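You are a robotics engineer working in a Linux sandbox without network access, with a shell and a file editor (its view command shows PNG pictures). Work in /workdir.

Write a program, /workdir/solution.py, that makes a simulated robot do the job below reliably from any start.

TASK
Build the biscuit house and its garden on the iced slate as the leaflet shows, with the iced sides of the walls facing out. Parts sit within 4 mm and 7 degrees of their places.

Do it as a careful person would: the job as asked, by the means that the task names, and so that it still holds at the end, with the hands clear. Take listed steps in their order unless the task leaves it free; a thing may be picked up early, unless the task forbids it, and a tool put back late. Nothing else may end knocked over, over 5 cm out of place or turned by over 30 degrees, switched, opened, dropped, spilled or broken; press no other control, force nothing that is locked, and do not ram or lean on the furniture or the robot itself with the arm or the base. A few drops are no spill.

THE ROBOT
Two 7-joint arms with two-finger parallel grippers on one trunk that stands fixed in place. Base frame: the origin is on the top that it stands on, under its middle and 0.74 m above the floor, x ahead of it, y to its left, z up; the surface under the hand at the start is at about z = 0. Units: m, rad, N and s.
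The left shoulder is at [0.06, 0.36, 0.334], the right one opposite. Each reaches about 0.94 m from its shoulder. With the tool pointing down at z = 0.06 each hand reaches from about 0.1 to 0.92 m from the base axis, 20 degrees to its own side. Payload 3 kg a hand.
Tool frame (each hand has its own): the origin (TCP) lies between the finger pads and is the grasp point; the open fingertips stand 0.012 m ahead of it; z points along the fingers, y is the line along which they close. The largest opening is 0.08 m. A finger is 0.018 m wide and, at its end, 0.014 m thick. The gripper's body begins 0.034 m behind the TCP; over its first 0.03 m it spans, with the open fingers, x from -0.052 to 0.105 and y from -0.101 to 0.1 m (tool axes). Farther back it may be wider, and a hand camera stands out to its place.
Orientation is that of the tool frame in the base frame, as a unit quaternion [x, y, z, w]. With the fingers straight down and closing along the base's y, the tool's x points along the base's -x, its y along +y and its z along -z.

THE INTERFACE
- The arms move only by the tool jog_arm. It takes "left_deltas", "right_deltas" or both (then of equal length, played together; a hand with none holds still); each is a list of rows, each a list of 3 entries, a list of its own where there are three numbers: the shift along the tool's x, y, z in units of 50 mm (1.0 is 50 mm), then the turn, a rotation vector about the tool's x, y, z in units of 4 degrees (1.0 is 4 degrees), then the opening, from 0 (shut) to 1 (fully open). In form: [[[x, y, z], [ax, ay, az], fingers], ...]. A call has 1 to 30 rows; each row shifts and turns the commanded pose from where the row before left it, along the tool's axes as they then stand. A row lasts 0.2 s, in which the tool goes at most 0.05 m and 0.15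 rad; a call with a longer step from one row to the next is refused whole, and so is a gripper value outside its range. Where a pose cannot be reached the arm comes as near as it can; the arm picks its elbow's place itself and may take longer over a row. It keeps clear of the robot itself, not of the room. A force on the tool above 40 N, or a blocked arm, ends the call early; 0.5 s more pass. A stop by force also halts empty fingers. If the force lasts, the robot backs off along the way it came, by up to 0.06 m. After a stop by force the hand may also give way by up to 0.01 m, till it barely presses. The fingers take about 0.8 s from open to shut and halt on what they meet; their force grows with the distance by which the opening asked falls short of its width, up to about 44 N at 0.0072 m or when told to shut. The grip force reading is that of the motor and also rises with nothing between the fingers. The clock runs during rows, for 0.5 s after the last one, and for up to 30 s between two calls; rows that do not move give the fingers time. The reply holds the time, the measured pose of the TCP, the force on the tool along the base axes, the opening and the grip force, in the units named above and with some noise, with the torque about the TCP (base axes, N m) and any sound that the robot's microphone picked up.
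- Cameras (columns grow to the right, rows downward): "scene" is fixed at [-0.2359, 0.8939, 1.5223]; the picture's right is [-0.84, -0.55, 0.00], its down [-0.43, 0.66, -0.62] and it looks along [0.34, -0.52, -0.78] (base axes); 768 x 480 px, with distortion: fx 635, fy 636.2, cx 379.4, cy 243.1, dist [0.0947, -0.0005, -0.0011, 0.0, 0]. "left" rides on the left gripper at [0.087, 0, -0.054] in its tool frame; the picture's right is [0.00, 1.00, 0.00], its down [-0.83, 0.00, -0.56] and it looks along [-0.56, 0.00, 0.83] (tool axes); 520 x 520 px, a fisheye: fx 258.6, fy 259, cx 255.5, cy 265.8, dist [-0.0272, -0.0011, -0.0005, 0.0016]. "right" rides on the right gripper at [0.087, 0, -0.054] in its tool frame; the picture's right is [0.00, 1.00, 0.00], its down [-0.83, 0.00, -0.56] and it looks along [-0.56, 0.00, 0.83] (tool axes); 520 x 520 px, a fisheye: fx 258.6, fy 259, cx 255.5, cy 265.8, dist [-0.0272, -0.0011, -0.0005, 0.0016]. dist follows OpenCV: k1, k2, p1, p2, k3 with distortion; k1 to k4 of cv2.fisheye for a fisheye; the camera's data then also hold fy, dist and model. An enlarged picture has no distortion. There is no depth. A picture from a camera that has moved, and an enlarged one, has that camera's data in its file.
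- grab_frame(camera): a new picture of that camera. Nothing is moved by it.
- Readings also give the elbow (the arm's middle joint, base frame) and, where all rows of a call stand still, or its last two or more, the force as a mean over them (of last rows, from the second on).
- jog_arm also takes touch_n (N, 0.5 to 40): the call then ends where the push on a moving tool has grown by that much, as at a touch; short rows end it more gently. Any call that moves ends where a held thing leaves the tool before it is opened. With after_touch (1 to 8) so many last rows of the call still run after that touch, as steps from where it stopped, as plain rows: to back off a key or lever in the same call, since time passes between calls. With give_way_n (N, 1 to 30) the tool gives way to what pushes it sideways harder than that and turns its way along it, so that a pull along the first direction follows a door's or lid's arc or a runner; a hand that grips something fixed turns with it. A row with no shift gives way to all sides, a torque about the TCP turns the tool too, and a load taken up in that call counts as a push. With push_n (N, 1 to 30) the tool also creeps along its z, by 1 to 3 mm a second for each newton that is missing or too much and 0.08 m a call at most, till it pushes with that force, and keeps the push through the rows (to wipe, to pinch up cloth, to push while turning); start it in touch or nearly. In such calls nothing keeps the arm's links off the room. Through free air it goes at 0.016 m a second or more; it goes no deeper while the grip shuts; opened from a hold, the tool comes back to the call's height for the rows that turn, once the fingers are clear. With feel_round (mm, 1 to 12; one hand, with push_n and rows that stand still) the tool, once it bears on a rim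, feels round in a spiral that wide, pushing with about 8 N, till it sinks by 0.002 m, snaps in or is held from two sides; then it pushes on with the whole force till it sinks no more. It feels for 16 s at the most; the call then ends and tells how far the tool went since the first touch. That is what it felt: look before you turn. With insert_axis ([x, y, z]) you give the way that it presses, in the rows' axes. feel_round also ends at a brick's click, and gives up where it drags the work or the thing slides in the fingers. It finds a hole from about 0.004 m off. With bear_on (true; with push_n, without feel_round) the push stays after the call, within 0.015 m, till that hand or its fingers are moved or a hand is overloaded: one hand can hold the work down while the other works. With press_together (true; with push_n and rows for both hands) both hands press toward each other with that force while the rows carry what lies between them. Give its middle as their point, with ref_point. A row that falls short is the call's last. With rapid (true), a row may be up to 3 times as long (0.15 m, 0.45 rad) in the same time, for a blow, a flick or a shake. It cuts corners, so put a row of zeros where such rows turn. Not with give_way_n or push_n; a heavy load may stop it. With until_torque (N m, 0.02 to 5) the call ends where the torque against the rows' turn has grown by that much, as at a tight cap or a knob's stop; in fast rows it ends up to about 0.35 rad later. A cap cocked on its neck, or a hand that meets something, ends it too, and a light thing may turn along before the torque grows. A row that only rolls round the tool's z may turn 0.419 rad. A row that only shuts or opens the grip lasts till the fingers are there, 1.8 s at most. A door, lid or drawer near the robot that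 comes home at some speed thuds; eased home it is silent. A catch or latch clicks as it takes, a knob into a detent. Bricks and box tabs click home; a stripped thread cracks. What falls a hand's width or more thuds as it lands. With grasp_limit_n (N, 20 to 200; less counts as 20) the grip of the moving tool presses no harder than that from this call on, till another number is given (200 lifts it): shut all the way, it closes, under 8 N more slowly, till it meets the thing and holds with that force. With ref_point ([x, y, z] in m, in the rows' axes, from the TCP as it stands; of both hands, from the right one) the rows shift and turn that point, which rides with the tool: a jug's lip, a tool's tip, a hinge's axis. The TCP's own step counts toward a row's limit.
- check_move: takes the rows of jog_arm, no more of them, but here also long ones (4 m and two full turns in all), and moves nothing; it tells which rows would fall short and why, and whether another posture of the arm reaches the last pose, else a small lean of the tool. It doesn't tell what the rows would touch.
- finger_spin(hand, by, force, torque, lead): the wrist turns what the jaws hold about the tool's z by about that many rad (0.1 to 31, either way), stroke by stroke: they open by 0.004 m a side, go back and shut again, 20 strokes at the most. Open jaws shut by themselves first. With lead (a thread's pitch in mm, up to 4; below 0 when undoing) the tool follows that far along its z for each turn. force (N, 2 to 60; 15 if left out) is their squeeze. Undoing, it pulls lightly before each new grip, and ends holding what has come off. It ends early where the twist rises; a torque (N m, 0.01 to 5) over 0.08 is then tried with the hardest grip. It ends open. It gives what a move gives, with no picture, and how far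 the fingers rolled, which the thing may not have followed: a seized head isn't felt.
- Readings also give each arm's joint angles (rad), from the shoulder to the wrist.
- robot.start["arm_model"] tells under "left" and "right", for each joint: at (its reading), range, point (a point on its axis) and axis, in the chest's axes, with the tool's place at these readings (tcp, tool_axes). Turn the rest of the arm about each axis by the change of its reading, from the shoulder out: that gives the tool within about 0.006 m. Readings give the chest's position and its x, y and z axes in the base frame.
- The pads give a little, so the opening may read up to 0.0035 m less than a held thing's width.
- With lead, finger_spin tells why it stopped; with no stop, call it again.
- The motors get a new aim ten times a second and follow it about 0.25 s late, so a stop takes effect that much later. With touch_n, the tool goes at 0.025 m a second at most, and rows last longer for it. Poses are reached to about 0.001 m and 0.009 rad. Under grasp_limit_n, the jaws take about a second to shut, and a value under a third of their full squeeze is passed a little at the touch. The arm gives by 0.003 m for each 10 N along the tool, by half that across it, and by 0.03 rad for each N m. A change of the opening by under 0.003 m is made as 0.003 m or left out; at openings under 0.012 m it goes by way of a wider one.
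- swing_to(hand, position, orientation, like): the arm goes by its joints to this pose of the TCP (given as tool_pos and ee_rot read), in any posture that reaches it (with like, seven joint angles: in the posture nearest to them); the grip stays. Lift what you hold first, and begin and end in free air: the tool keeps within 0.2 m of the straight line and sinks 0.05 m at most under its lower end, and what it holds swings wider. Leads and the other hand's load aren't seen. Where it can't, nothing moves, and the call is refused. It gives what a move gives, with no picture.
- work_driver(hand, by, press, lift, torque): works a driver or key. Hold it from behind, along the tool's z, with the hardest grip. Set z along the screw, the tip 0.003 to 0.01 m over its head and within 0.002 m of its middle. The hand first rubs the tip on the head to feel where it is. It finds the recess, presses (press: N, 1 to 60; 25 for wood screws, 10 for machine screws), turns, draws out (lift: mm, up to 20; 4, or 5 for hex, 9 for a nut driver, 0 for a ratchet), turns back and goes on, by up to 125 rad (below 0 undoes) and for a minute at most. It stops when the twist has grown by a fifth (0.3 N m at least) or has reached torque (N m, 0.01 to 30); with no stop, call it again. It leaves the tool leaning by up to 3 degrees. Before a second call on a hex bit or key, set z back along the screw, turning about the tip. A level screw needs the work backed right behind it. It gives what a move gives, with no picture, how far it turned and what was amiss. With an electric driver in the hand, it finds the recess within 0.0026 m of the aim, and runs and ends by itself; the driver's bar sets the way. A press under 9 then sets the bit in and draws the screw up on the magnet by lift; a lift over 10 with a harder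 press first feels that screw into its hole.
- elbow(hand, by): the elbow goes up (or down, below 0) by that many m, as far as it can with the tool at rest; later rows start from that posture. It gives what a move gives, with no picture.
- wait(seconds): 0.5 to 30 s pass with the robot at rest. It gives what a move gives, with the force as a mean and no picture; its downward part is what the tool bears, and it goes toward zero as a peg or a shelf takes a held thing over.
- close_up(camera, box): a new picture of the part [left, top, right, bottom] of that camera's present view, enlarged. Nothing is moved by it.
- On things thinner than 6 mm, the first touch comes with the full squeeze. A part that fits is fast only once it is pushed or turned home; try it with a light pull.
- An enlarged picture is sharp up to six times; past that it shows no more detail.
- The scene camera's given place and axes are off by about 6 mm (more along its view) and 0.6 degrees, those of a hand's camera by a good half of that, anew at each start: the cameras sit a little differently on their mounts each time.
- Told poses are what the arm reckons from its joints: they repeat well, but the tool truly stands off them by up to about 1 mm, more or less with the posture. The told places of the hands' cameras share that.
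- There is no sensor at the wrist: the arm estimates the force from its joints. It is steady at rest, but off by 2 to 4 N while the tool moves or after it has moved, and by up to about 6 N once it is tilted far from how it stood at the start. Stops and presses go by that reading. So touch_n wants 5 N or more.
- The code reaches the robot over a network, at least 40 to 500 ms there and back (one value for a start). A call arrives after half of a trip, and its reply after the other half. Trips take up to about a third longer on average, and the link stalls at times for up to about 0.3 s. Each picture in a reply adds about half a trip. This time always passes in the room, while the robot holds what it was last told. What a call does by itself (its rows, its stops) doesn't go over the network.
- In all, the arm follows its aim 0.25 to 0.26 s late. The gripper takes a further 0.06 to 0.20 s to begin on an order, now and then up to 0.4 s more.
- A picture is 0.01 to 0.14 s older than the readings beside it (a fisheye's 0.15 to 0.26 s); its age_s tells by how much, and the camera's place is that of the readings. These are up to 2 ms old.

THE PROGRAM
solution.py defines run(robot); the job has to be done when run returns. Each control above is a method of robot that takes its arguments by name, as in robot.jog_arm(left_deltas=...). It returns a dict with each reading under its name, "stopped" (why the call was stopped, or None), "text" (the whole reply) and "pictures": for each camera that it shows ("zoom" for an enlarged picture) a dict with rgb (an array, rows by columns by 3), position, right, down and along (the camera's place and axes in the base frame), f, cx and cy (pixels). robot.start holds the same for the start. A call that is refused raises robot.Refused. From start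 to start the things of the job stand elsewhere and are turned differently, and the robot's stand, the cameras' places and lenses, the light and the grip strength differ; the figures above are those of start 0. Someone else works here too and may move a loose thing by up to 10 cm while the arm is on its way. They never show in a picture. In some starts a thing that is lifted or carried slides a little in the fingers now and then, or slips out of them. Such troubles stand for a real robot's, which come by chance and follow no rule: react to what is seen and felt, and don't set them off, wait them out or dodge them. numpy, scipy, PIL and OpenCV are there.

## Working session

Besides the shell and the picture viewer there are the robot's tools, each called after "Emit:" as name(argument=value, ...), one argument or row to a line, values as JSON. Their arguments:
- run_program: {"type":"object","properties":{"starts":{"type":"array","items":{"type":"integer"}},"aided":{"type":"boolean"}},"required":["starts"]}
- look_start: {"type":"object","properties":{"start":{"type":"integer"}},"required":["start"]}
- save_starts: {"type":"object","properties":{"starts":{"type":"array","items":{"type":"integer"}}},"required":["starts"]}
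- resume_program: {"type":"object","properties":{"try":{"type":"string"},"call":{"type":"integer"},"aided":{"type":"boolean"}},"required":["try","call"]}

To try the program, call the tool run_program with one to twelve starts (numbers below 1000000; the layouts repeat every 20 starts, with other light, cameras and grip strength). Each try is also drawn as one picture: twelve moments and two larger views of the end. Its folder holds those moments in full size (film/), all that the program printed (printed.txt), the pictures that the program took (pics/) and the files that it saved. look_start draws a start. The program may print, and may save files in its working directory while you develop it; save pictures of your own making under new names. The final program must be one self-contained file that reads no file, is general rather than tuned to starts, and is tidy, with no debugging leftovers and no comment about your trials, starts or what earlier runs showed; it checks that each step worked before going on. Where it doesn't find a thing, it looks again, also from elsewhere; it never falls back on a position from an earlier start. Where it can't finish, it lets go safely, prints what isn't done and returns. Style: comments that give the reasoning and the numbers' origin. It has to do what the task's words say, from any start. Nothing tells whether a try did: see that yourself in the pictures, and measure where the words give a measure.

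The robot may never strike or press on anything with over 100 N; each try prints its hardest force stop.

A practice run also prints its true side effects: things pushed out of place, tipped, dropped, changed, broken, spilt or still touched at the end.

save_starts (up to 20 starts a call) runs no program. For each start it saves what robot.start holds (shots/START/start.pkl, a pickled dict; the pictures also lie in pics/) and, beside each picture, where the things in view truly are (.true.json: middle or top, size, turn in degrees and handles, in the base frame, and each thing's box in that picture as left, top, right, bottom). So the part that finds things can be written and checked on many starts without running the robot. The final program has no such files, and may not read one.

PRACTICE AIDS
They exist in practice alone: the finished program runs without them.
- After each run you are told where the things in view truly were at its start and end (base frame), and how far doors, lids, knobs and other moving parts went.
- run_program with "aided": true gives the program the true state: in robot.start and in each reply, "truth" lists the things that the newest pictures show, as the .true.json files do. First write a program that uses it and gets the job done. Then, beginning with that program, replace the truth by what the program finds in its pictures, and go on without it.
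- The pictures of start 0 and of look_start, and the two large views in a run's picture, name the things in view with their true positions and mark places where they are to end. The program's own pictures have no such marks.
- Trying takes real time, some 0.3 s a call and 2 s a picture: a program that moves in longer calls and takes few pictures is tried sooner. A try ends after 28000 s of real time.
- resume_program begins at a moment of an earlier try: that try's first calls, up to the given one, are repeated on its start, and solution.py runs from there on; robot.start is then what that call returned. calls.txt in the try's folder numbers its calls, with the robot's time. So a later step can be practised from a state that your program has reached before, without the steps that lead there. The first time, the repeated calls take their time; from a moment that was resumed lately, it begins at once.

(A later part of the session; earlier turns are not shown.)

View /workdir/runs/002_start1/pics/000_scene.png

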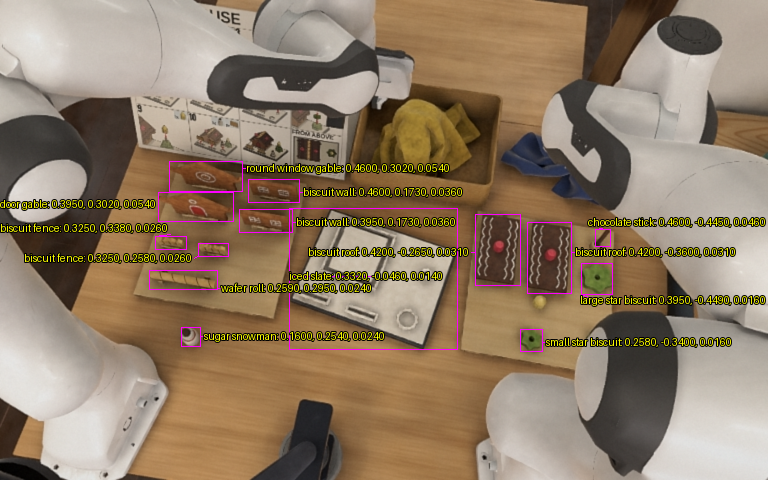

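```bash
cd /workdir; python3 -c "
import json,pickle
for s in range(20):
    print('== start',s)
    seen={}
    for c in ['scene','left','right']:
        t=json.load(open(f'shots/{s}/pics/000_{c}.true.json'))
        for x in t['things']:
            seen[(x['name'],tuple(x['centre']))]=x
    for k,x in sorted(seen.items()):
        print('  ',x['name'],x['centre'],x['yaw'],x['tilt'], {k:v for k,v in x.items() if k not in ('name','centre','yaw','tilt','box','size','foot_top_z')} or '')
    st=pickle.load(open(f'shots/{s}/start.pkl','rb'))
    print('  cam',st['pictures']['scene']['position'],st['pictures']['scene']['f'],st['pictures']['scene']['rgb'].shape, st['pictures']['left']['f'], st['pictures']['right']['f'], st['left_tool_pos'], st['right_tool_pos'])
"
python3 -c "
from PIL import Image
import pickle
for g in range(4):
  im=Image.new('RGB',(768*2,480*3))
  for i in range(5):
    s=g*5+i
    st=pickle.load(open(f'/workdir/shots/{s}/start.pkl','rb'))
    im.paste(Image.fromarray(st['pictures']['scene']['rgb']),((i%2)*768,(i//2)*480))
  im.save(f'/workdir/pics/m{g}.png')
"
```

```text
== start 0
   biscuit fence [0.325, 0.258, 0.026] -90.0 0 
   biscuit fence [0.325, 0.338, 0.026] -90.0 0 
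   biscuit roof [0.42, -0.36, 0.031] -90.0 0 
   biscuit roof [0.42, -0.265, 0.031] -90.0 0 
   biscuit wall [0.395, 0.173, 0.036] -90.0 0 
   biscuit wall [0.46, 0.173, 0.036] -90.0 0 
   chocolate stick [0.46, -0.445, 0.046] -90.0 0 
   door gable [0.395, 0.302, 0.054] -90.0 0 
   iced slate [0.339, -0.046, 0.014] -84.0 0 
   large star biscuit [0.28, -0.26, 0.016] -90.0 0 
   medium star biscuit [0.28, -0.393, 0.016] -90.0 0 
   round window gable [0.46, 0.302, 0.054] -90.0 0 
   small star biscuit [0.28, -0.332, 0.016] -90.0 0 
   sugar snowman [0.264, 0.192, 0.034] 148.0 0 
   tiny star biscuit [0.211, -0.532, 0.006] -131.0 0 
   wafer roll [0.259, 0.295, 0.024] 0.0 11 
  cam [-0.2359  0.8939  1.5223] 635.0 (480, 768, 3) 258.6 258.6 [0.6205, 0.0527, 0.2754] [0.4549, -0.4419, 0.3076]
== start 1
   biscuit fence [0.325, 0.258, 0.026] -90.0 0 
   biscuit fence [0.325, 0.338, 0.026] -90.0 0 
   biscuit roof [0.42, -0.36, 0.031] -90.0 0 
   biscuit roof [0.42, -0.265, 0.031] -90.0 0 
   biscuit wall [0.395, 0.173, 0.036] -90.0 0 
   biscuit wall [0.46, 0.173, 0.036] -90.0 0 
   chocolate stick [0.46, -0.445, 0.046] -90.0 0 
   door gable [0.395, 0.302, 0.054] -90.0 0 
   iced slate [0.332, -0.046, 0.014] -100.0 0 
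   large star biscuit [0.395, -0.449, 0.016] -169.0 0 
   medium star biscuit [0.238, -0.528, 0.006] 179.0 0 
   round window gable [0.46, 0.302, 0.054] -90.0 0 
   small star biscuit [0.258, -0.34, 0.016] 176.0 0 
   sugar snowman [0.16, 0.254, 0.024] 111.0 0 
   tiny star biscuit [0.28, -0.45, 0.016] -90.0 0 
   wafer roll [0.259, 0.295, 0.024] 0.0 11 
  cam [-0.0842 -0.1177  1.112 ] 635.0 (480, 768, 3) 258.6 258.6 [0.5478, 0.0351, 0.2451] [0.4727, -0.3764, 0.2684]
== start 2
   biscuit fence [0.325, 0.258, 0.026] -90.0 0 
   biscuit fence [0.325, 0.338, 0.026] -90.0 0 
   biscuit roof [0.42, -0.36, 0.031] -90.0 0 
   biscuit roof [0.42, -0.265, 0.031] -90.0 0 
   biscuit wall [0.395, 0.173, 0.036] -90.0 0 
   biscuit wall [0.46, 0.173, 0.036] -90.0 0 
   chocolate stick [0.46, -0.445, 0.046] -90.0 0 
   door gable [0.395, 0.302, 0.054] -90.0 0 
   iced slate [0.279, -0.038, 0.014] 95.0 0 
   large star biscuit [0.289, -0.237, 0.016] 88.0 0 
   medium star biscuit [0.28, -0.393, 0.016] -90.0 0 
   meringue tip [0.495, -0.454, 0.027] -161.0 0 
   round window gable [0.46, 0.302, 0.054] -90.0 0 
   small star biscuit [0.28, -0.332, 0.016] -90.0 0 
   tiny star biscuit [0.256, -0.534, 0.006] -76.0 0 
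   wafer roll [0.259, 0.295, 0.024] 0.0 11 
  cam [-0.1054 -0.8083  0.7577] 523.0 (480, 768, 3) 258.6 258.6 [0.4843, 0.0216, 0.2478] [0.4413, -0.3598, 0.2669]
== start 3
   biscuit fence [0.321, 0.354, 0.026] -92.0 0 
   biscuit fence [0.324, 0.434, 0.026] -92.0 0 
   biscuit roof [0.42, -0.26, 0.031] -90.0 0 
   biscuit roof [0.42, -0.165, 0.031] -90.0 0 
   biscuit wall [0.388, 0.267, 0.036] -92.0 0 
   biscuit wall [0.453, 0.264, 0.036] -92.0 0 
   chocolate stick [0.46, -0.345, 0.046] -90.0 0 
   door gable [0.393, 0.395, 0.054] -92.0 0 
   iced slate [0.344, 0.045, 0.014] -92.0 0 
   large star biscuit [0.281, -0.138, 0.016] -73.0 0 
   medium star biscuit [0.28, -0.293, 0.016] -90.0 0 
   round window gable [0.458, 0.393, 0.054] -92.0 0 
   small star biscuit [0.28, -0.232, 0.016] -90.0 0 
   sugar snowman [0.35, 0.31, 0.034] -4.0 0 
   tiny star biscuit [0.26, -0.351, 0.016] -147.0 0 
   wafer roll [0.256, 0.394, 0.024] -2.0 11 
  cam [-0.0663 -0.0311  1.0576] 558.5 (480, 768, 3) 258.6 258.6 [0.5618, 0.2107, 0.2938] [0.6081, -0.1608, 0.3445]
== start 4
   biscuit fence [0.319, 0.359, 0.026] -92.0 0 
   biscuit fence [0.321, 0.439, 0.026] -92.0 0 
   biscuit roof [0.42, -0.26, 0.031] -90.0 0 
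   biscuit roof [0.42, -0.165, 0.031] -90.0 0 
   biscuit wall [0.387, 0.272, 0.036] -92.0 0 
   biscuit wall [0.452, 0.27, 0.036] -92.0 0 
   chocolate stick [0.46, -0.345, 0.046] -90.0 0 
   door gable [0.39, 0.401, 0.054] -92.0 0 
   iced slate [0.322, 0.051, 0.014] -23.0 0 
   large star biscuit [0.28, -0.16, 0.016] -90.0 0 
   medium star biscuit [0.28, -0.293, 0.016] -90.0 0 
   meringue tip [0.404, -0.349, 0.027] 149.0 0 
   round window gable [0.455, 0.399, 0.054] -92.0 0 
   small star biscuit [0.28, -0.232, 0.016] -90.0 0 
   tiny star biscuit [0.28, -0.35, 0.016] -90.0 0 
   wafer roll [0.254, 0.397, 0.024] -2.0 11 
  cam [-0.6044  0.9994  0.3861] 635.0 (480, 768, 3) 258.6 258.6 [0.5886, 0.2319, 0.2801] [0.5102, -0.1347, 0.2495]
== start 5
   biscuit fence [0.325, 0.258, 0.026] -90.0 0 
   biscuit fence [0.325, 0.338, 0.026] -90.0 0 
   biscuit roof [0.42, -0.36, 0.031] -90.0 0 
   biscuit roof [0.42, -0.265, 0.031] -90.0 0 
   biscuit wall [0.395, 0.173, 0.036] -90.0 0 
   biscuit wall [0.46, 0.173, 0.036] -90.0 0 
   chocolate stick [0.46, -0.445, 0.046] -90.0 0 
   door gable [0.395, 0.302, 0.054] -90.0 0 
   iced slate [0.339, -0.048, 0.014] 91.0 0 
   large star biscuit [0.266, -0.25, 0.016] -73.0 0 
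   medium star biscuit [0.28, -0.393, 0.016] -90.0 0 
   round window gable [0.46, 0.302, 0.054] -90.0 0 
   small star biscuit [0.264, -0.323, 0.016] -147.0 0 
   sugar snowman [0.243, 0.164, 0.034] 28.0 0 
   tiny star biscuit [0.235, -0.529, 0.006] -132.0 0 
   wafer roll [0.259, 0.295, 0.024] 0.0 11 
  cam [-0.0093 -0.0397  1.1394] 635.0 (480, 768, 3) 258.6 258.6 [0.5549, 0.0719, 0.3116] [0.5076, -0.4379, 0.3445]
== start 6
   biscuit fence [0.325, 0.358, 0.026] -90.0 0 
   biscuit fence [0.325, 0.438, 0.026] -90.0 0 
   biscuit roof [0.42, -0.26, 0.031] -90.0 0 
   biscuit roof [0.42, -0.165, 0.031] -90.0 0 
   biscuit wall [0.395, 0.273, 0.036] -90.0 0 
   biscuit wall [0.46, 0.273, 0.036] -90.0 0 
   chocolate stick [0.46, -0.345, 0.046] -90.0 0 
   door gable [0.395, 0.402, 0.054] -90.0 0 
   iced slate [0.333, 0.065, 0.014] -92.0 0 
   large star biscuit [0.284, -0.123, 0.016] 92.0 0 
   medium star biscuit [0.28, -0.293, 0.016] -90.0 0 
   round window gable [0.46, 0.402, 0.054] -90.0 0 
   small star biscuit [0.265, -0.231, 0.016] 146.0 0 
   sugar snowman [0.32, 0.499, 0.024] -10.0 0 
   tiny star biscuit [0.28, -0.35, 0.016] -90.0 0 
   wafer roll [0.259, 0.395, 0.024] 0.0 11 
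  cam [-0.0195 -0.0226  1.0754] 583.5 (480, 768, 3) 258.6 258.6 [0.6201, 0.2559, 0.2871] [0.6028, -0.147, 0.244]
== start 7
   biscuit fence [0.325, 0.358, 0.026] -90.0 0 
   biscuit fence [0.325, 0.438, 0.026] -90.0 0 
   biscuit roof [0.42, -0.26, 0.031] -90.0 0 
   biscuit roof [0.42, -0.165, 0.031] -90.0 0 
   biscuit wall [0.395, 0.273, 0.036] -90.0 0 
   biscuit wall [0.46, 0.273, 0.036] -90.0 0 
   chocolate stick [0.46, -0.345, 0.046] -90.0 0 
   door gable [0.395, 0.402, 0.054] -90.0 0 
   iced slate [0.318, 0.052, 0.014] -28.0 0 
   large star biscuit [0.28, -0.16, 0.016] -90.0 0 
   medium star biscuit [0.237, -0.427, 0.006] 137.0 0 
   round window gable [0.46, 0.402, 0.054] -90.0 0 
   small star biscuit [0.264, -0.229, 0.016] -63.0 0 
   sugar snowman [0.261, 0.268, 0.034] 44.0 0 
   tiny star biscuit [0.269, -0.342, 0.016] 16.0 0 
   wafer roll [0.259, 0.395, 0.024] 0.0 11 
  cam [-0.0641  0.0689  1.0896] 624.6 (480, 768, 3) 258.6 258.6 [0.5145, 0.3, 0.3349] [0.6313, -0.2906, 0.2548]
== start 8
   biscuit fence [0.325, 0.358, 0.026] -90.0 0 
   biscuit fence [0.325, 0.438, 0.026] -90.0 0 
   biscuit roof [0.42, -0.26, 0.031] -90.0 0 
   biscuit roof [0.42, -0.165, 0.031] -90.0 0 
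   biscuit wall [0.395, 0.273, 0.036] -90.0 0 
   biscuit wall [0.46, 0.273, 0.036] -90.0 0 
   chocolate stick [0.46, -0.345, 0.046] -90.0 0 
   door gable [0.395, 0.402, 0.054] -90.0 0 
   iced slate [0.359, 0.054, 0.014] -100.0 0 
   large star biscuit [0.304, -0.154, 0.016] 167.0 0 
   medium star biscuit [0.212, -0.448, 0.006] -43.0 0 
   round window gable [0.46, 0.402, 0.054] -90.0 0 
   small star biscuit [0.28, -0.232, 0.016] -90.0 0 
   sugar snowman [0.319, 0.26, 0.034] -177.0 0 
   tiny star biscuit [0.269, -0.347, 0.016] -123.0 0 
   wafer roll [0.259, 0.395, 0.024] 0.0 11 
  cam [-0.1075  0.0521  1.1189] 635.0 (480, 768, 3) 258.6 258.6 [0.5427, 0.2576, 0.2479] [0.532, -0.2445, 0.2539]
== start 9
   biscuit fence [0.325, 0.358, 0.026] -90.0 0 
   biscuit fence [0.325, 0.438, 0.026] -90.0 0 
   biscuit roof [0.414, -0.147, 0.031] -89.0 0 
   biscuit roof [0.416, -0.242, 0.031] -89.0 0 
   biscuit wall [0.395, 0.273, 0.036] -90.0 0 
   biscuit wall [0.46, 0.273, 0.036] -90.0 0 
   chocolate stick [0.457, -0.326, 0.046] -89.0 0 
   door gable [0.395, 0.402, 0.054] -90.0 0 
   iced slate [0.307, 0.062, 0.014] 175.0 0 
   large star biscuit [0.298, -0.151, 0.016] 34.0 0 
   medium star biscuit [0.276, -0.277, 0.016] -89.0 0 
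   round window gable [0.46, 0.402, 0.054] -90.0 0 
   small star biscuit [0.275, -0.216, 0.016] -89.0 0 
   sugar snowman [0.24, 0.276, 0.034] 37.0 0 
   tiny star biscuit [0.265, -0.44, 0.006] 122.0 0 
   wafer roll [0.259, 0.395, 0.024] 0.0 11 
  cam [0.1003 0.7571 0.821 ] 532.6 (480, 768, 3) 258.6 258.6 [0.5172, 0.1787, 0.3391] [0.5978, -0.2062, 0.3313]
== start 10
   biscuit fence [0.325, 0.358, 0.026] -90.0 0 
   biscuit fence [0.325, 0.438, 0.026] -90.0 0 
   biscuit roof [0.42, -0.26, 0.031] -90.0 0 
   biscuit roof [0.42, -0.165, 0.031] -90.0 0 
   biscuit wall [0.395, 0.273, 0.036] -90.0 0 
   biscuit wall [0.46, 0.273, 0.036] -90.0 0 
   chocolate stick [0.46, -0.345, 0.046] -90.0 0 
   door gable [0.395, 0.402, 0.054] -90.0 0 
   iced slate [0.266, 0.06, 0.014] -22.0 0 
   large star biscuit [0.28, -0.16, 0.016] -90.0 0 
   medium star biscuit [0.28, -0.293, 0.016] -90.0 0 
   round window gable [0.46, 0.402, 0.054] -90.0 0 
   small star biscuit [0.28, -0.232, 0.016] -90.0 0 
   sugar snowman [0.35, 0.278, 0.034] -5.0 0 
   tiny star biscuit [0.28, -0.418, 0.006] -46.0 0 
   wafer roll [0.259, 0.395, 0.024] 0.0 11 
  cam [3.2600e-02 1.0000e-04 1.1247e+00] 635.0 (480, 768, 3) 258.6 258.6 [0.6103, 0.3327, 0.3021] [0.6053, -0.2766, 0.3414]
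== start 11
   biscuit fence [0.325, 0.258, 0.026] -90.0 0 
   biscuit fence [0.325, 0.338, 0.026] -90.0 0 
   biscuit roof [0.42, -0.36, 0.031] -90.0 0 
   biscuit roof [0.42, -0.265, 0.031] -90.0 0 
   biscuit wall [0.395, 0.173, 0.036] -90.0 0 
   biscuit wall [0.46, 0.173, 0.036] -90.0 0 
   chocolate stick [0.46, -0.445, 0.046] -90.0 0 
   door gable [0.395, 0.302, 0.054] -90.0 0 
   iced slate [0.282, -0.049, 0.014] 145.0 0 
   large star biscuit [0.252, -0.259, 0.016] -5.0 0 
   medium star biscuit [0.266, -0.463, 0.016] -103.0 0 
   meringue tip [0.447, -0.517, 0.01] -149.0 89 
   round window gable [0.46, 0.302, 0.054] -90.0 0 
   small star biscuit [0.28, -0.332, 0.016] -90.0 0 
   tiny star biscuit [0.272, -0.532, 0.006] -6.0 0 
   wafer roll [0.259, 0.295, 0.024] 0.0 11 
  cam [ 0.0053 -0.5622  0.9719] 417.8 (480, 768, 3) 258.6 258.6 [0.635, 0.0379, 0.2712] [0.3741, -0.3794, 0.2751]
== start 12
   biscuit fence [0.317, 0.317, 0.026] -89.0 0 
   biscuit fence [0.318, 0.237, 0.026] -89.0 0 
   biscuit roof [0.42, -0.36, 0.031] -90.0 0 
   biscuit roof [0.42, -0.265, 0.031] -90.0 0 
   biscuit wall [0.389, 0.153, 0.036] -89.0 0 
   biscuit wall [0.454, 0.154, 0.036] -89.0 0 
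   chocolate stick [0.46, -0.445, 0.046] -90.0 0 
   door gable [0.388, 0.282, 0.054] -89.0 0 
   iced slate [0.266, -0.045, 0.014] 178.0 0 
   large star biscuit [0.273, -0.222, 0.016] -102.0 0 
   medium star biscuit [0.261, -0.524, 0.006] -179.0 0 
   round window gable [0.453, 0.283, 0.054] -89.0 0 
   small star biscuit [0.28, -0.332, 0.016] -90.0 0 
   sugar snowman [0.293, 0.185, 0.034] 94.0 0 
   tiny star biscuit [0.28, -0.45, 0.016] -90.0 0 
   wafer roll [0.251, 0.273, 0.024] 1.0 11 
  cam [-0.07   -0.0246  1.1278] 635.0 (480, 768, 3) 258.6 258.6 [0.5414, 0.0307, 0.3399] [0.5122, -0.4346, 0.2539]
== start 13
   biscuit fence [0.325, 0.358, 0.026] -90.0 0 
   biscuit fence [0.325, 0.438, 0.026] -90.0 0 
   biscuit roof [0.42, -0.26, 0.031] -90.0 0 
   biscuit roof [0.42, -0.165, 0.031] -90.0 0 
   biscuit wall [0.395, 0.273, 0.036] -90.0 0 
   biscuit wall [0.46, 0.273, 0.036] -90.0 0 
   chocolate stick [0.46, -0.345, 0.046] -90.0 0 
   door gable [0.395, 0.402, 0.054] -90.0 0 
   iced slate [0.292, 0.06, 0.014] 1.0 0 
   large star biscuit [0.265, -0.117, 0.015] -157.0 24 
   medium star biscuit [0.28, -0.293, 0.016] -90.0 0 
   meringue tip [0.316, -0.357, 0.027] -175.0 0 
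   round window gable [0.46, 0.402, 0.054] -90.0 0 
   small star biscuit [0.28, -0.232, 0.016] -90.0 0 
   sugar snowman [0.307, 0.501, 0.024] 80.0 0 
   wafer roll [0.259, 0.395, 0.024] 0.0 11 
  cam [ 0.03   -0.1291  1.1155] 581.1 (480, 768, 3) 258.6 258.6 [0.5036, 0.2441, 0.3406] [0.6024, -0.2671, 0.3092]
== start 14
   biscuit fence [0.325, 0.358, 0.026] -90.0 0 
   biscuit fence [0.325, 0.438, 0.026] -90.0 0 
   biscuit roof [0.42, -0.26, 0.031] -90.0 0 
   biscuit roof [0.42, -0.165, 0.031] -90.0 0 
   biscuit wall [0.395, 0.273, 0.036] -90.0 0 
   biscuit wall [0.46, 0.273, 0.036] -90.0 0 
   chocolate stick [0.46, -0.345, 0.046] -90.0 0 
   door gable [0.395, 0.402, 0.054] -90.0 0 
   iced slate [0.329, 0.071, 0.014] -11.0 0 
   large star biscuit [0.297, -0.154, 0.016] 85.0 0 
   medium star biscuit [0.183, -0.427, 0.006] 145.0 0 
   round window gable [0.46, 0.402, 0.054] -90.0 0 
   small star biscuit [0.28, -0.232, 0.016] -90.0 0 
   sugar snowman [0.362, 0.504, 0.024] 6.0 0 
   tiny star biscuit [0.266, -0.323, 0.016] -25.0 0 
   wafer roll [0.259, 0.395, 0.024] 0.0 11 
  cam [0.1195 0.9688 0.4252] 609.6 (480, 768, 3) 258.6 258.6 [0.5947, 0.3044, 0.3391] [0.6004, -0.1427, 0.3159]
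== start 15
   biscuit fence [0.325, 0.301, 0.026] -91.0 0 
   biscuit fence [0.326, 0.381, 0.026] -91.0 0 
   biscuit roof [0.42, -0.31, 0.031] -90.0 0 
   biscuit roof [0.42, -0.215, 0.031] -90.0 0 
   biscuit wall [0.393, 0.215, 0.036] -91.0 0 
   biscuit wall [0.458, 0.214, 0.036] -91.0 0 
   chocolate stick [0.46, -0.395, 0.046] -90.0 0 
   door gable [0.395, 0.344, 0.054] -91.0 0 
   iced slate [0.299, 0.005, 0.014] -14.0 0 
   large star biscuit [0.269, -0.2, 0.016] -128.0 0 
   medium star biscuit [0.263, -0.319, 0.016] 72.0 0 
   meringue tip [0.461, -0.427, 0.027] -60.0 0 
   round window gable [0.46, 0.343, 0.054] -91.0 0 
   small star biscuit [0.252, -0.487, 0.006] -135.0 0 
   tiny star biscuit [0.28, -0.4, 0.016] -90.0 0 
   wafer roll [0.259, 0.339, 0.024] -1.0 11 
  cam [-0.3207  0.6893  1.1456] 635.0 (480, 768, 3) 258.6 258.6 [0.5771, 0.115, 0.3329] [0.4956, -0.2355, 0.3025]
== start 16
   biscuit fence [0.325, 0.358, 0.026] -90.0 0 
   biscuit fence [0.325, 0.438, 0.026] -90.0 0 
   biscuit roof [0.42, -0.26, 0.031] -90.0 0 
   biscuit roof [0.42, -0.165, 0.031] -90.0 0 
   biscuit wall [0.395, 0.273, 0.036] -90.0 0 
   biscuit wall [0.46, 0.273, 0.036] -90.0 0 
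   chocolate stick [0.46, -0.345, 0.046] -90.0 0 
   door gable [0.395, 0.402, 0.054] -90.0 0 
   iced slate [0.264, 0.073, 0.014] 12.0 0 
   large star biscuit [0.251, -0.139, 0.016] -161.0 0 
   medium star biscuit [0.28, -0.293, 0.016] -90.0 0 
   meringue tip [0.319, -0.203, 0.027] 1.0 0 
   round window gable [0.46, 0.402, 0.054] -90.0 0 
   small star biscuit [0.28, -0.232, 0.016] -90.0 0 
   tiny star biscuit [0.279, -0.368, 0.016] -130.0 0 
   wafer roll [0.259, 0.395, 0.024] 0.0 11 
  cam [0.0082 0.7083 0.8186] 635.0 (480, 768, 3) 258.6 258.6 [0.5363, 0.2216, 0.3413] [0.648, -0.2161, 0.3072]
== start 17
   biscuit fence [0.275, 0.258, 0.026] -90.0 0 
   biscuit fence [0.275, 0.338, 0.026] -90.0 0 
   biscuit roof [0.37, -0.36, 0.031] -90.0 0 
   biscuit roof [0.37, -0.265, 0.031] -90.0 0 
   biscuit wall [0.345, 0.173, 0.036] -90.0 0 
   biscuit wall [0.41, 0.173, 0.036] -90.0 0 
   chocolate stick [0.41, -0.445, 0.046] -90.0 0 
   door gable [0.345, 0.302, 0.054] -90.0 0 
   iced slate [0.281, -0.042, 0.014] -168.0 0 
   large star biscuit [0.233, -0.23, 0.016] -113.0 0 
   medium star biscuit [0.23, -0.393, 0.016] -90.0 0 
   round window gable [0.41, 0.302, 0.054] -90.0 0 
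   small star biscuit [0.23, -0.332, 0.016] -90.0 0 
   sugar snowman [0.153, 0.225, 0.024] 91.0 0 
   tiny star biscuit [0.23, -0.45, 0.016] -90.0 0 
   wafer roll [0.209, 0.295, 0.024] 0.0 11 
  cam [-0.0066  0.0258  1.0987] 635.0 (480, 768, 3) 258.6 258.6 [0.5573, 0.0556, 0.3023] [0.5535, -0.3635, 0.3459]
== start 18
   biscuit fence [0.325, 0.358, 0.026] -90.0 0 
   biscuit fence [0.325, 0.438, 0.026] -90.0 0 
   biscuit roof [0.42, -0.26, 0.031] -90.0 0 
   biscuit roof [0.42, -0.165, 0.031] -90.0 0 
   biscuit wall [0.395, 0.273, 0.036] -90.0 0 
   biscuit wall [0.46, 0.273, 0.036] -90.0 0 
   chocolate stick [0.46, -0.345, 0.046] -90.0 0 
   door gable [0.395, 0.402, 0.054] -90.0 0 
   iced slate [0.344, 0.052, 0.014] -100.0 0 
   large star biscuit [0.28, -0.16, 0.016] -90.0 0 
   medium star biscuit [0.268, -0.429, 0.006] 97.0 0 
   round window gable [0.46, 0.402, 0.054] -90.0 0 
   small star biscuit [0.28, -0.232, 0.016] -90.0 0 
   sugar snowman [0.312, 0.25, 0.034] -124.0 0 
   tiny star biscuit [0.261, -0.353, 0.016] 135.0 0 
   wafer roll [0.259, 0.395, 0.024] 0.0 11 
  cam [0.0661 0.7764 0.7922] 536.7 (480, 768, 3) 258.6 258.6 [0.5466, 0.2266, 0.3057] [0.5831, -0.2536, 0.3296]
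== start 19
   biscuit fence [0.322, 0.343, 0.026] -91.0 0 
   biscuit fence [0.323, 0.423, 0.026] -91.0 0 
   biscuit roof [0.408, -0.248, 0.031] -93.0 0 
   biscuit roof [0.412, -0.153, 0.031] -93.0 0 
   biscuit wall [0.391, 0.257, 0.036] -91.0 0 
   biscuit wall [0.456, 0.256, 0.036] -91.0 0 
   chocolate stick [0.444, -0.334, 0.046] -93.0 0 
   door gable [0.392, 0.386, 0.054] -91.0 0 
   iced slate [0.336, 0.063, 0.014] 9.0 0 
   large star biscuit [0.454, -0.393, 0.011] -13.0 12 
   medium star biscuit [0.276, -0.427, 0.006] -47.0 0 
   round window gable [0.457, 0.385, 0.054] -91.0 0 
   small star biscuit [0.269, -0.213, 0.016] -93.0 0 
   sugar snowman [0.316, 0.509, 0.024] 169.0 0 
   tiny star biscuit [0.264, -0.331, 0.016] -93.0 0 
   wafer roll [0.256, 0.381, 0.024] -1.0 11 
  cam [-0.373   0.7778  1.111 ] 635.0 (480, 768, 3) 258.6 258.6 [0.5308, 0.1565, 0.2753] [0.4686, -0.2486, 0.3493]
```

View /workdir/pics/m0.png

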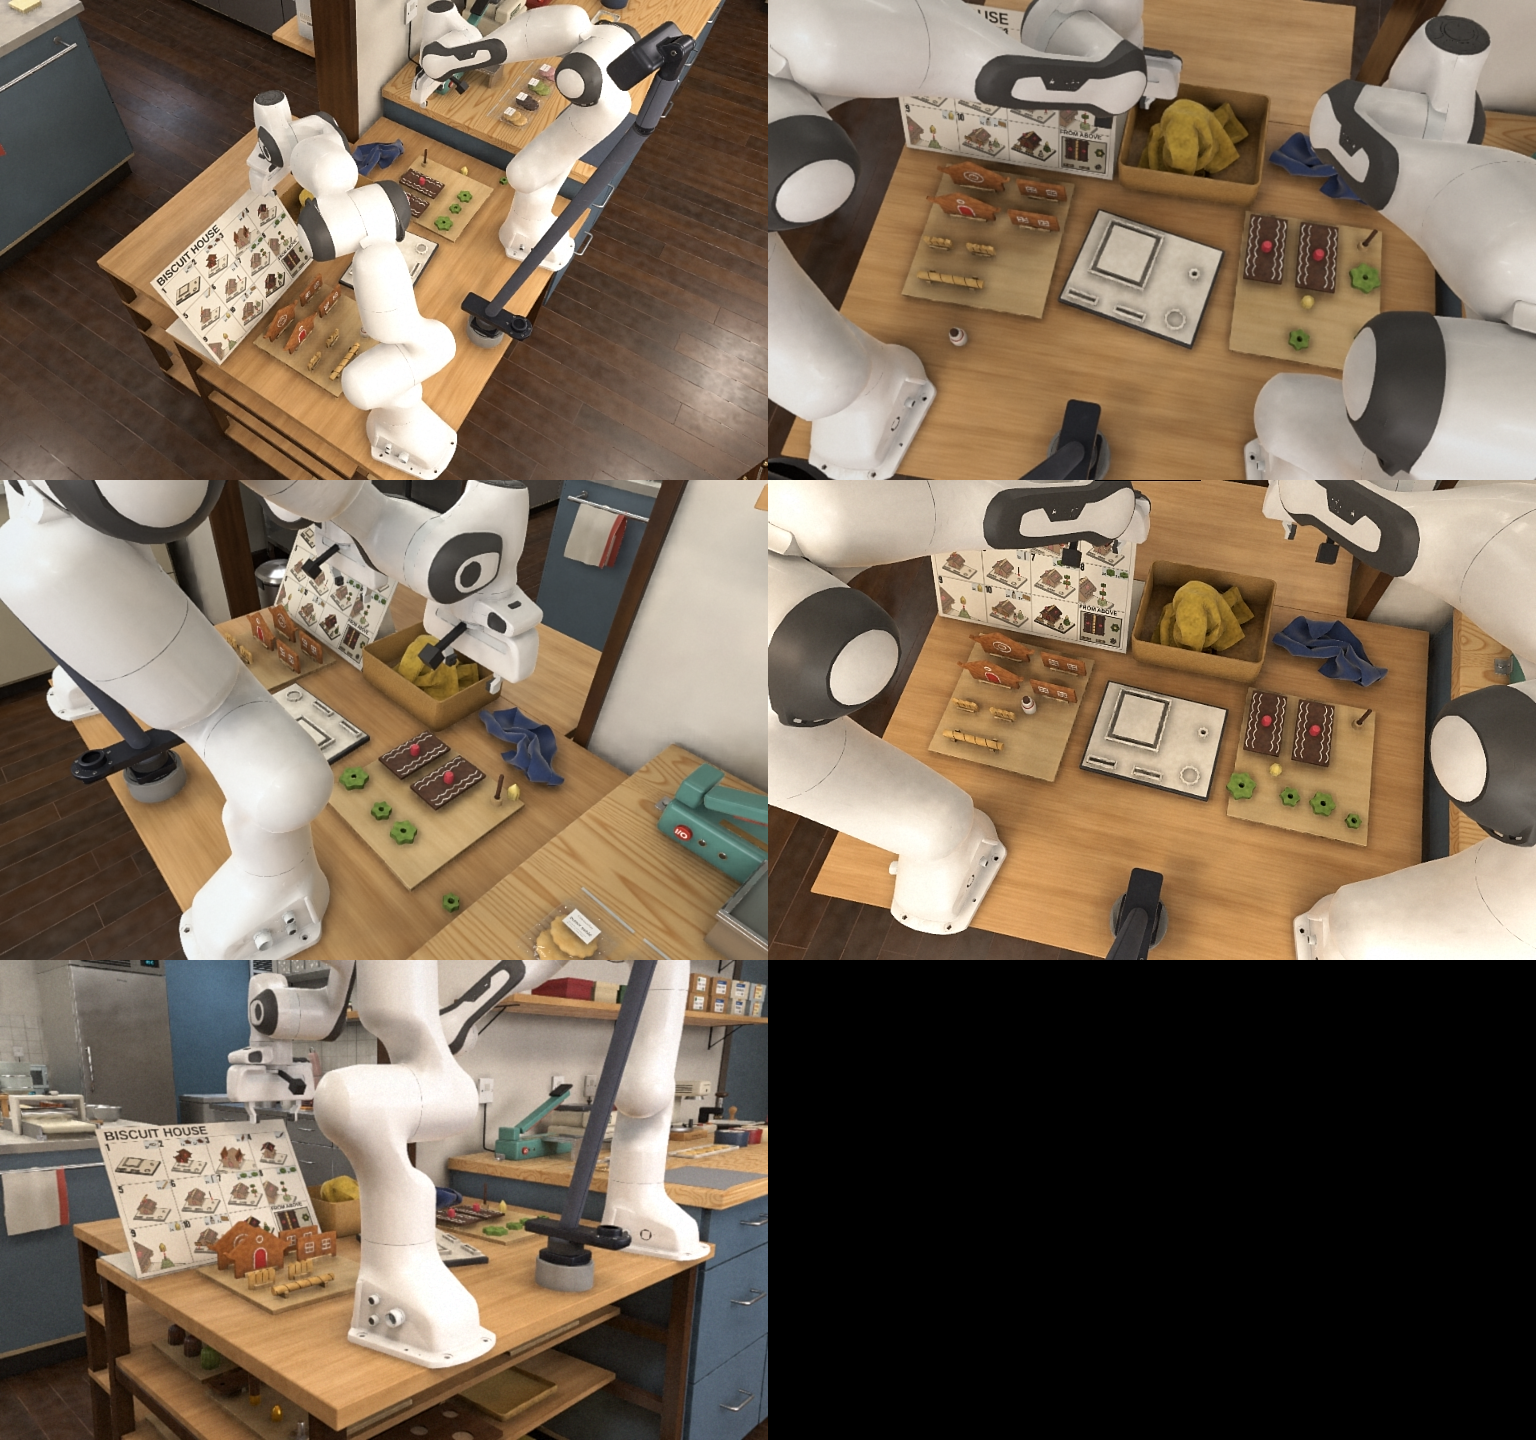

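View /workdir/pics/m1.png

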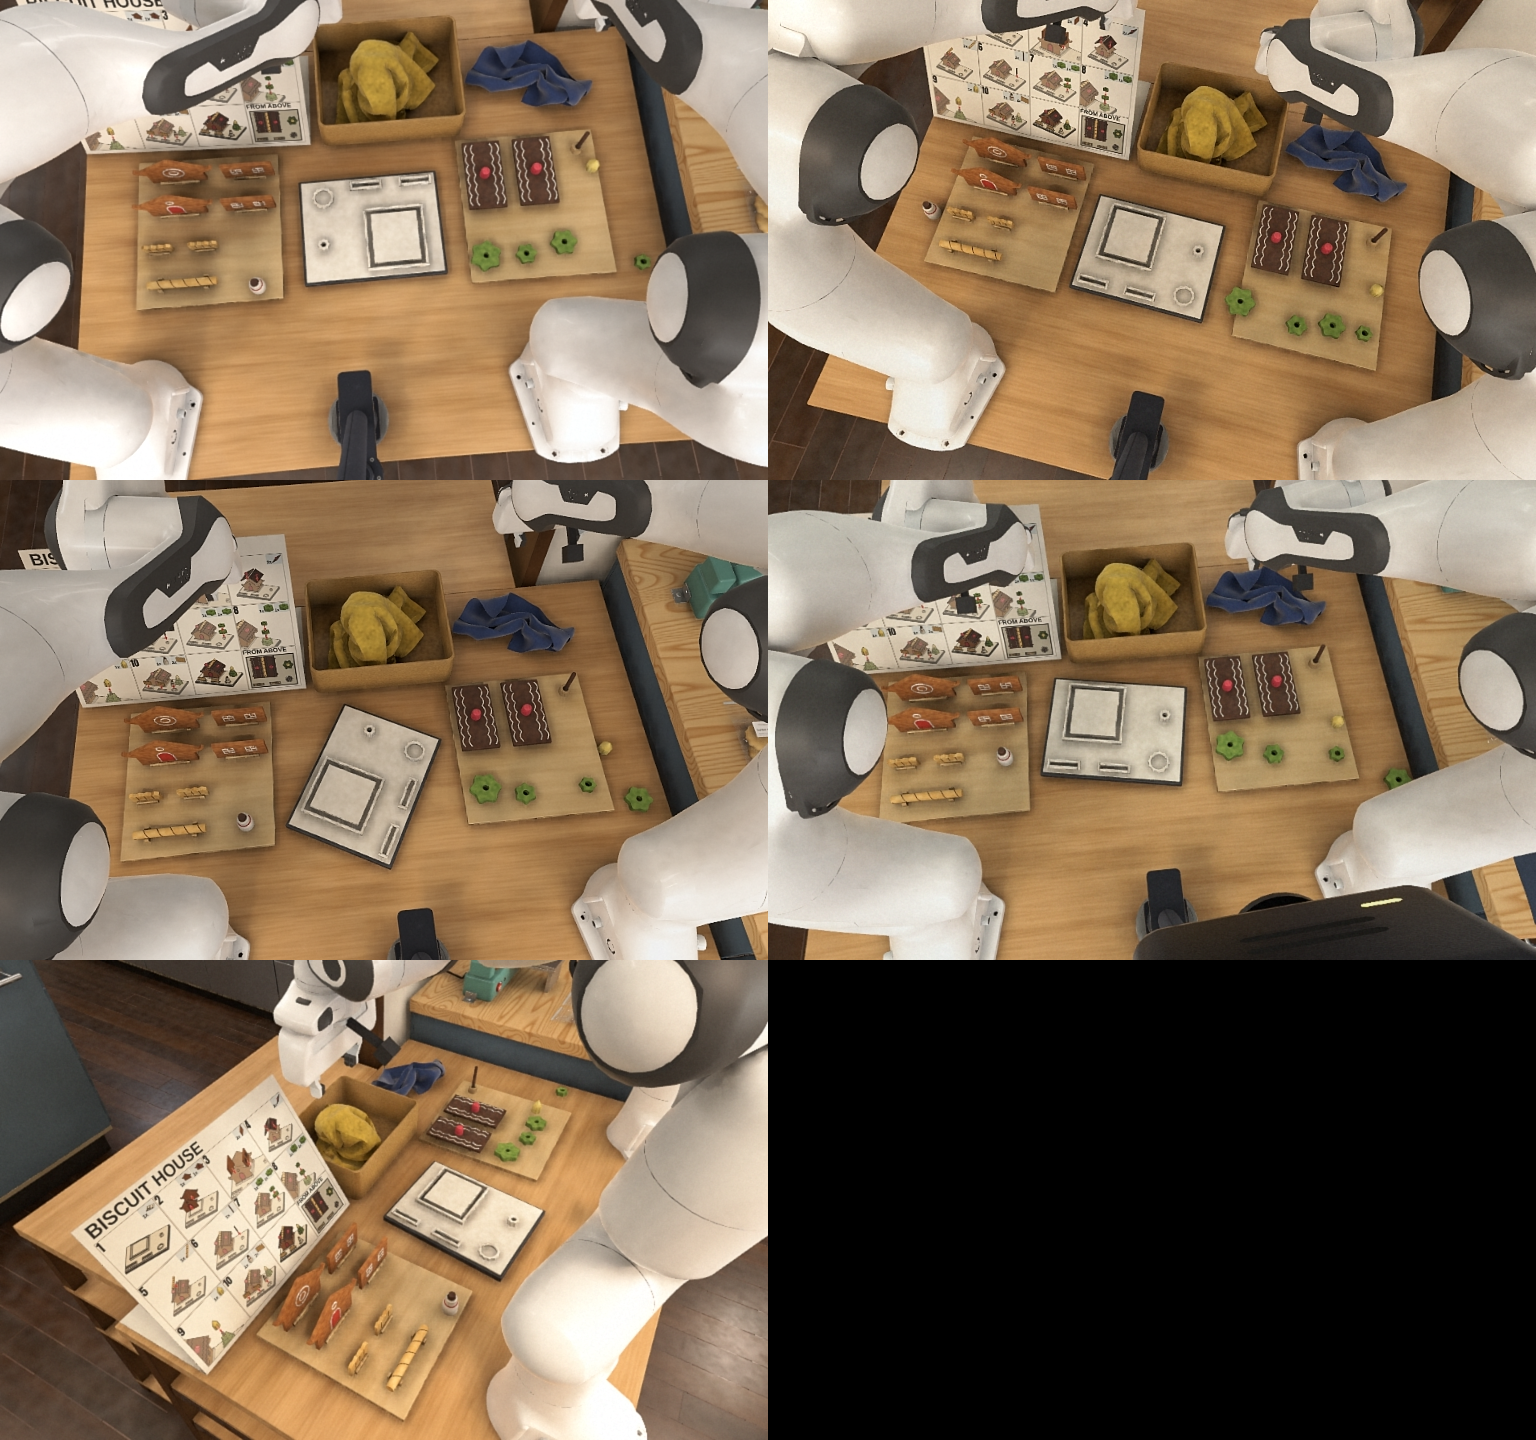

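```bash
mkdir -p /workdir/dev && cd /workdir && cat > dev/base.py <<'EOF'
import numpy as np, cv2, math, os, pickle
from scipy.spatial.transform import Rotation as Rot

def down(yaw):
    """tool pointing down; yaw = base heading of the way the camera looks (tool -x)"""
    c,s=math.cos(yaw),math.sin(yaw)
    return np.array([[-c,-s,0],[-s,c,0],[0,0,-1.]])

class Bot:
    def __init__(s,robot):
        s.r=robot; s.last=robot.start
        s.p={h:np.array(robot.start[h+'_tool_pos'],float) for h in('left','right')}
        s.R={h:Rot.from_quat(robot.start[h+'_ee_rot']).as_matrix() for h in('left','right')}
        s.g={'left':1.,'right':1.}
    def rows(s,h,p,R,g=None,step=0.045,rstep=0.14):
        p0,R0=s.p[h],s.R[h]
        if g is None: g=s.g[h]
        rv=Rot.from_matrix(R0.T@R).as_rotvec()
        n=max(1,int(math.ceil(max(np.linalg.norm(p-p0)/step,np.linalg.norm(rv)/rstep))))
        out=[];Rc=R0.copy()
        for i in range(n):
            out.append([list(map(float,Rc.T@(p-p0)/n/0.05)),list(map(float,rv/n/math.radians(4))),float(g)])
            Rc=Rc@Rot.from_rotvec(rv/n).as_matrix()
        return out
    def move(s,h,p,R=None,g=None,**kw):
        p=np.array(p,float)
        if R is None:R=s.R[h]
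        rows=s.rows(h,p,R,g,kw.pop('step',0.045))
        for i in range(0,len(rows),30):
            r=s.r.jog_arm(**{h+'_deltas':rows[i:i+30]},**kw)
        s.p[h]=p;s.R[h]=R
        if g is not None:s.g[h]=g
        s.last=r
        e=np.array(r[h+'_tool_pos'])-p
        print('move',h,p.round(4),'err',(e*1000).round(1),'rot',np.degrees(Rot.from_matrix(Rot.from_quat(r[h+'_ee_rot']).as_matrix()@R.T).as_rotvec()).round(2),r['stopped'],r['clock'],list(r.get('pictures',{})))
        return r
EOF
cat > dev/e1.py <<'EOF'
def run(robot):
    print(os.getcwd(), os.path.exists('/workdir/dev/base.py'))
    b=Bot(robot)
    print(robot.start.keys())
    R=Rot.from_rotvec([0,-0.45,0]).as_matrix()@down(0)
    b.move('left',[0.5,0.1,0.33])
    r=b.move('left',[0.50,0.32,0.30],R)
    print(r['text'])
    r=robot.grab_frame(camera='left')
    print(r['text'])
    for box in ([100,60,260,220],[260,60,420,220],[100,180,260,340],[260,180,420,340]):
        r=robot.close_up(camera='left',box=box)
        print(r['text'],{k:(v if k!='rgb' else v.shape) for k,v in r['pictures']['zoom'].items()})
    b.move('left',[0.40,0.32,0.25],down(0))
    r=robot.grab_frame(camera='left')
    print(r.get('truth'))
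EOF
cat dev/base.py dev/e1.py > solution.py
```

```text
(no output)
```

Emit:
run_program(
  starts=[0],
  aided=true,
)

```text
start 0: the program ran to its end; ended at 7 s after 9 calls; force stops 0; side effects: none; picture: runs/003_start0/film.png
truly, at the start (base frame, m): iced slate middle [0.339, -0.046, 0.014], turned -84.0 degrees; door gable middle [0.395, 0.302, 0.054], turned -90.0 degrees; biscuit wall middle [0.395, 0.173, 0.036], turned -90.0 degrees; biscuit roof middle [0.42, -0.265, 0.031], turned -90.0 degrees; biscuit fence middle [0.325, 0.338, 0.026], turned -90.0 degrees; round window gable middle [0.46, 0.302, 0.054], turned -90.0 degrees; biscuit wall middle [0.46, 0.173, 0.036], turned -90.0 degrees; biscuit roof middle [0.42, -0.36, 0.031], turned -90.0 degrees; biscuit fence middle [0.325, 0.258, 0.026], turned -90.0 degrees; wafer roll middle [0.259, 0.295, 0.024], turned 0.0 degrees; sugar snowman middle [0.264, 0.192, 0.034], turned 148.0 degrees; chocolate stick middle [0.46, -0.445, 0.046], turned -90.0 degrees; large star biscuit middle [0.28, -0.26, 0.016], turned -90.0 degrees; medium star biscuit middle [0.28, -0.393, 0.016], turned -90.0 degrees; small star biscuit middle [0.28, -0.332, 0.016], turned -90.0 degrees; tiny star biscuit middle [0.211, -0.532, 0.006], turned -131.0 degrees
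truly, at the end (base frame, m): iced slate middle [0.339, -0.046, 0.014], turned -84.0 degrees; door gable middle [0.395, 0.302, 0.054], turned -90.0 degrees; biscuit wall middle [0.395, 0.173, 0.036], turned -90.0 degrees; biscuit roof middle [0.42, -0.265, 0.031], turned -90.0 degrees; biscuit fence middle [0.325, 0.338, 0.026], turned -90.0 degrees; round window gable middle [0.46, 0.302, 0.054], turned -90.0 degrees; biscuit wall middle [0.46, 0.173, 0.036], turned -90.0 degrees; biscuit roof middle [0.42, -0.36, 0.031], turned -90.0 degrees; biscuit fence middle [0.325, 0.258, 0.026], turned -90.0 degrees; wafer roll middle [0.259, 0.295, 0.024], turned 0.0 degrees; sugar snowman middle [0.264, 0.192, 0.034], turned 148.0 degrees; chocolate stick middle [0.46, -0.445, 0.046], turned -90.0 degrees; large star biscuit middle [0.28, -0.26, 0.016], turned -90.0 degrees; medium star biscuit middle [0.28, -0.393, 0.016], turned -90.0 degrees; small star biscuit middle [0.28, -0.332, 0.016], turned -90.0 degrees; tiny star biscuit middle [0.211, -0.532, 0.006], turned -131.0 degrees
.0026, -0.5039]), 'f': 672.9, 'cx': -12.0, 'cy': 280.2, 'age_s': 0.172, 'rgb': (520, 520, 3)}
move left [0.4  0.32 0.25] err [ 0.6 -1.1  0.5] rot [ 0.11 -0.11 -0.11] None 6.5 []
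[{'name': 'iced slate', 'centre': [0.339, -0.046, 0.014], 'size': [0.26, 0.2, 0.028], 'yaw': -84.0, 'tilt': 0, 'foot_top_z': [0.0, 0.028]}, {'name': 'door gable', 'centre': [0.395, 0.302, 0.054], 'size': [0.14, 0.007, 0.088], 'yaw': -90.0, 'tilt': 0, 'foot_top_z': [0.01, 0.098]}, {'name': 'biscuit wall', 'centre': [0.395, 0.173, 0.036], 'size': [0.092, 0.007, 0.052], 'yaw': -90.0, 'tilt': 0, 'foot_top_z': [0.01, 0.062]}, {'name': 'biscuit roof', 'centre': [0.42, -0.265, 0.031], 'size': [0.07, 0.132, 0.026], 'yaw': -90.0, 'tilt': 0, 'foot_top_z': [0.018, 0.044]}, {'name': 'biscuit fence', 'centre': [0.325, 0.338, 0.026], 'size': [0.05, 0.006, 0.032], 'yaw': -90.0, 'tilt': 0, 'foot_top_z': [0.01, 0.042]}, {'name': 'round window gable', 'centre': [0.46, 0.302, 0.054], 'size': [0.14, 0.007, 0.088], 'yaw': -90.0, 'tilt': 0, 'foot_top_z': [0.01, 0.098]}, {'name': 'biscuit wall', 'centre': [0.46, 0.173, 0.036], 'size': [0.092, 0.007, 0.052], 'yaw': -90.0, 'tilt': 0, 'foot_top_z': [0.01, 0.062]}, {'name': 'biscuit roof', 'centre': [0.42, -0.36, 0.031], 'size': [0.07, 0.132, 0.026], 'yaw': -90.0, 'tilt': 0, 'foot_top_z': [0.018, 0.044]}, {'name': 'biscuit fence', 'centre': [0.325, 0.258, 0.026], 'size': [0.05, 0.006, 0.032], 'yaw': -90.0, 'tilt': 0, 'foot_top_z': [0.01, 0.042]}, {'name': 'wafer roll', 'centre': [0.259, 0.295, 0.024], 'size': [0.014, 0.12, 0.014], 'yaw': 0.0, 'tilt': 11, 'foot_top_z': [0.016, 0.032]}, {'name': 'sugar snowman', 'centre': [0.264, 0.192, 0.034], 'size': [0.027, 0.027, 0.048], 'yaw': 148.0, 'tilt': 0, 'foot_top_z': [0.01, 0.058]}, {'name': 'chocolate stick', 'centre': [0.46, -0.445, 0.046], 'size': [0.008, 0.008, 0.072], 'yaw': -90.0, 'tilt': 0, 'foot_top_z': [0.01, 0.082]}, {'name': 'large star biscuit', 'centre': [0.28, -0.26, 0.016], 'size': [0.05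, 0.05, 0.011], 'yaw': -90.0, 'tilt': 0, 'foot_top_z': [0.01, 0.021]}, {'name': 'medium star biscuit', 'centre': [0.28, -0.393, 0.016], 'size': [0.042, 0.042, 0.011], 'yaw': -90.0, 'tilt': 0, 'foot_top_z': [0.01, 0.021]}, {'name': 'small star biscuit', 'centre': [0.28, -0.332, 0.016], 'size': [0.033, 0.033, 0.011], 'yaw': -90.0, 'tilt': 0, 'foot_top_z': [0.01, 0.021]}, {'name': 'tiny star biscuit', 'centre': [0.211, -0.532, 0.006], 'size': [0.025, 0.025, 0.011], 'yaw': -131.0, 'tilt': 0, 'foot_top_z': [0.0, 0.011]}]
```

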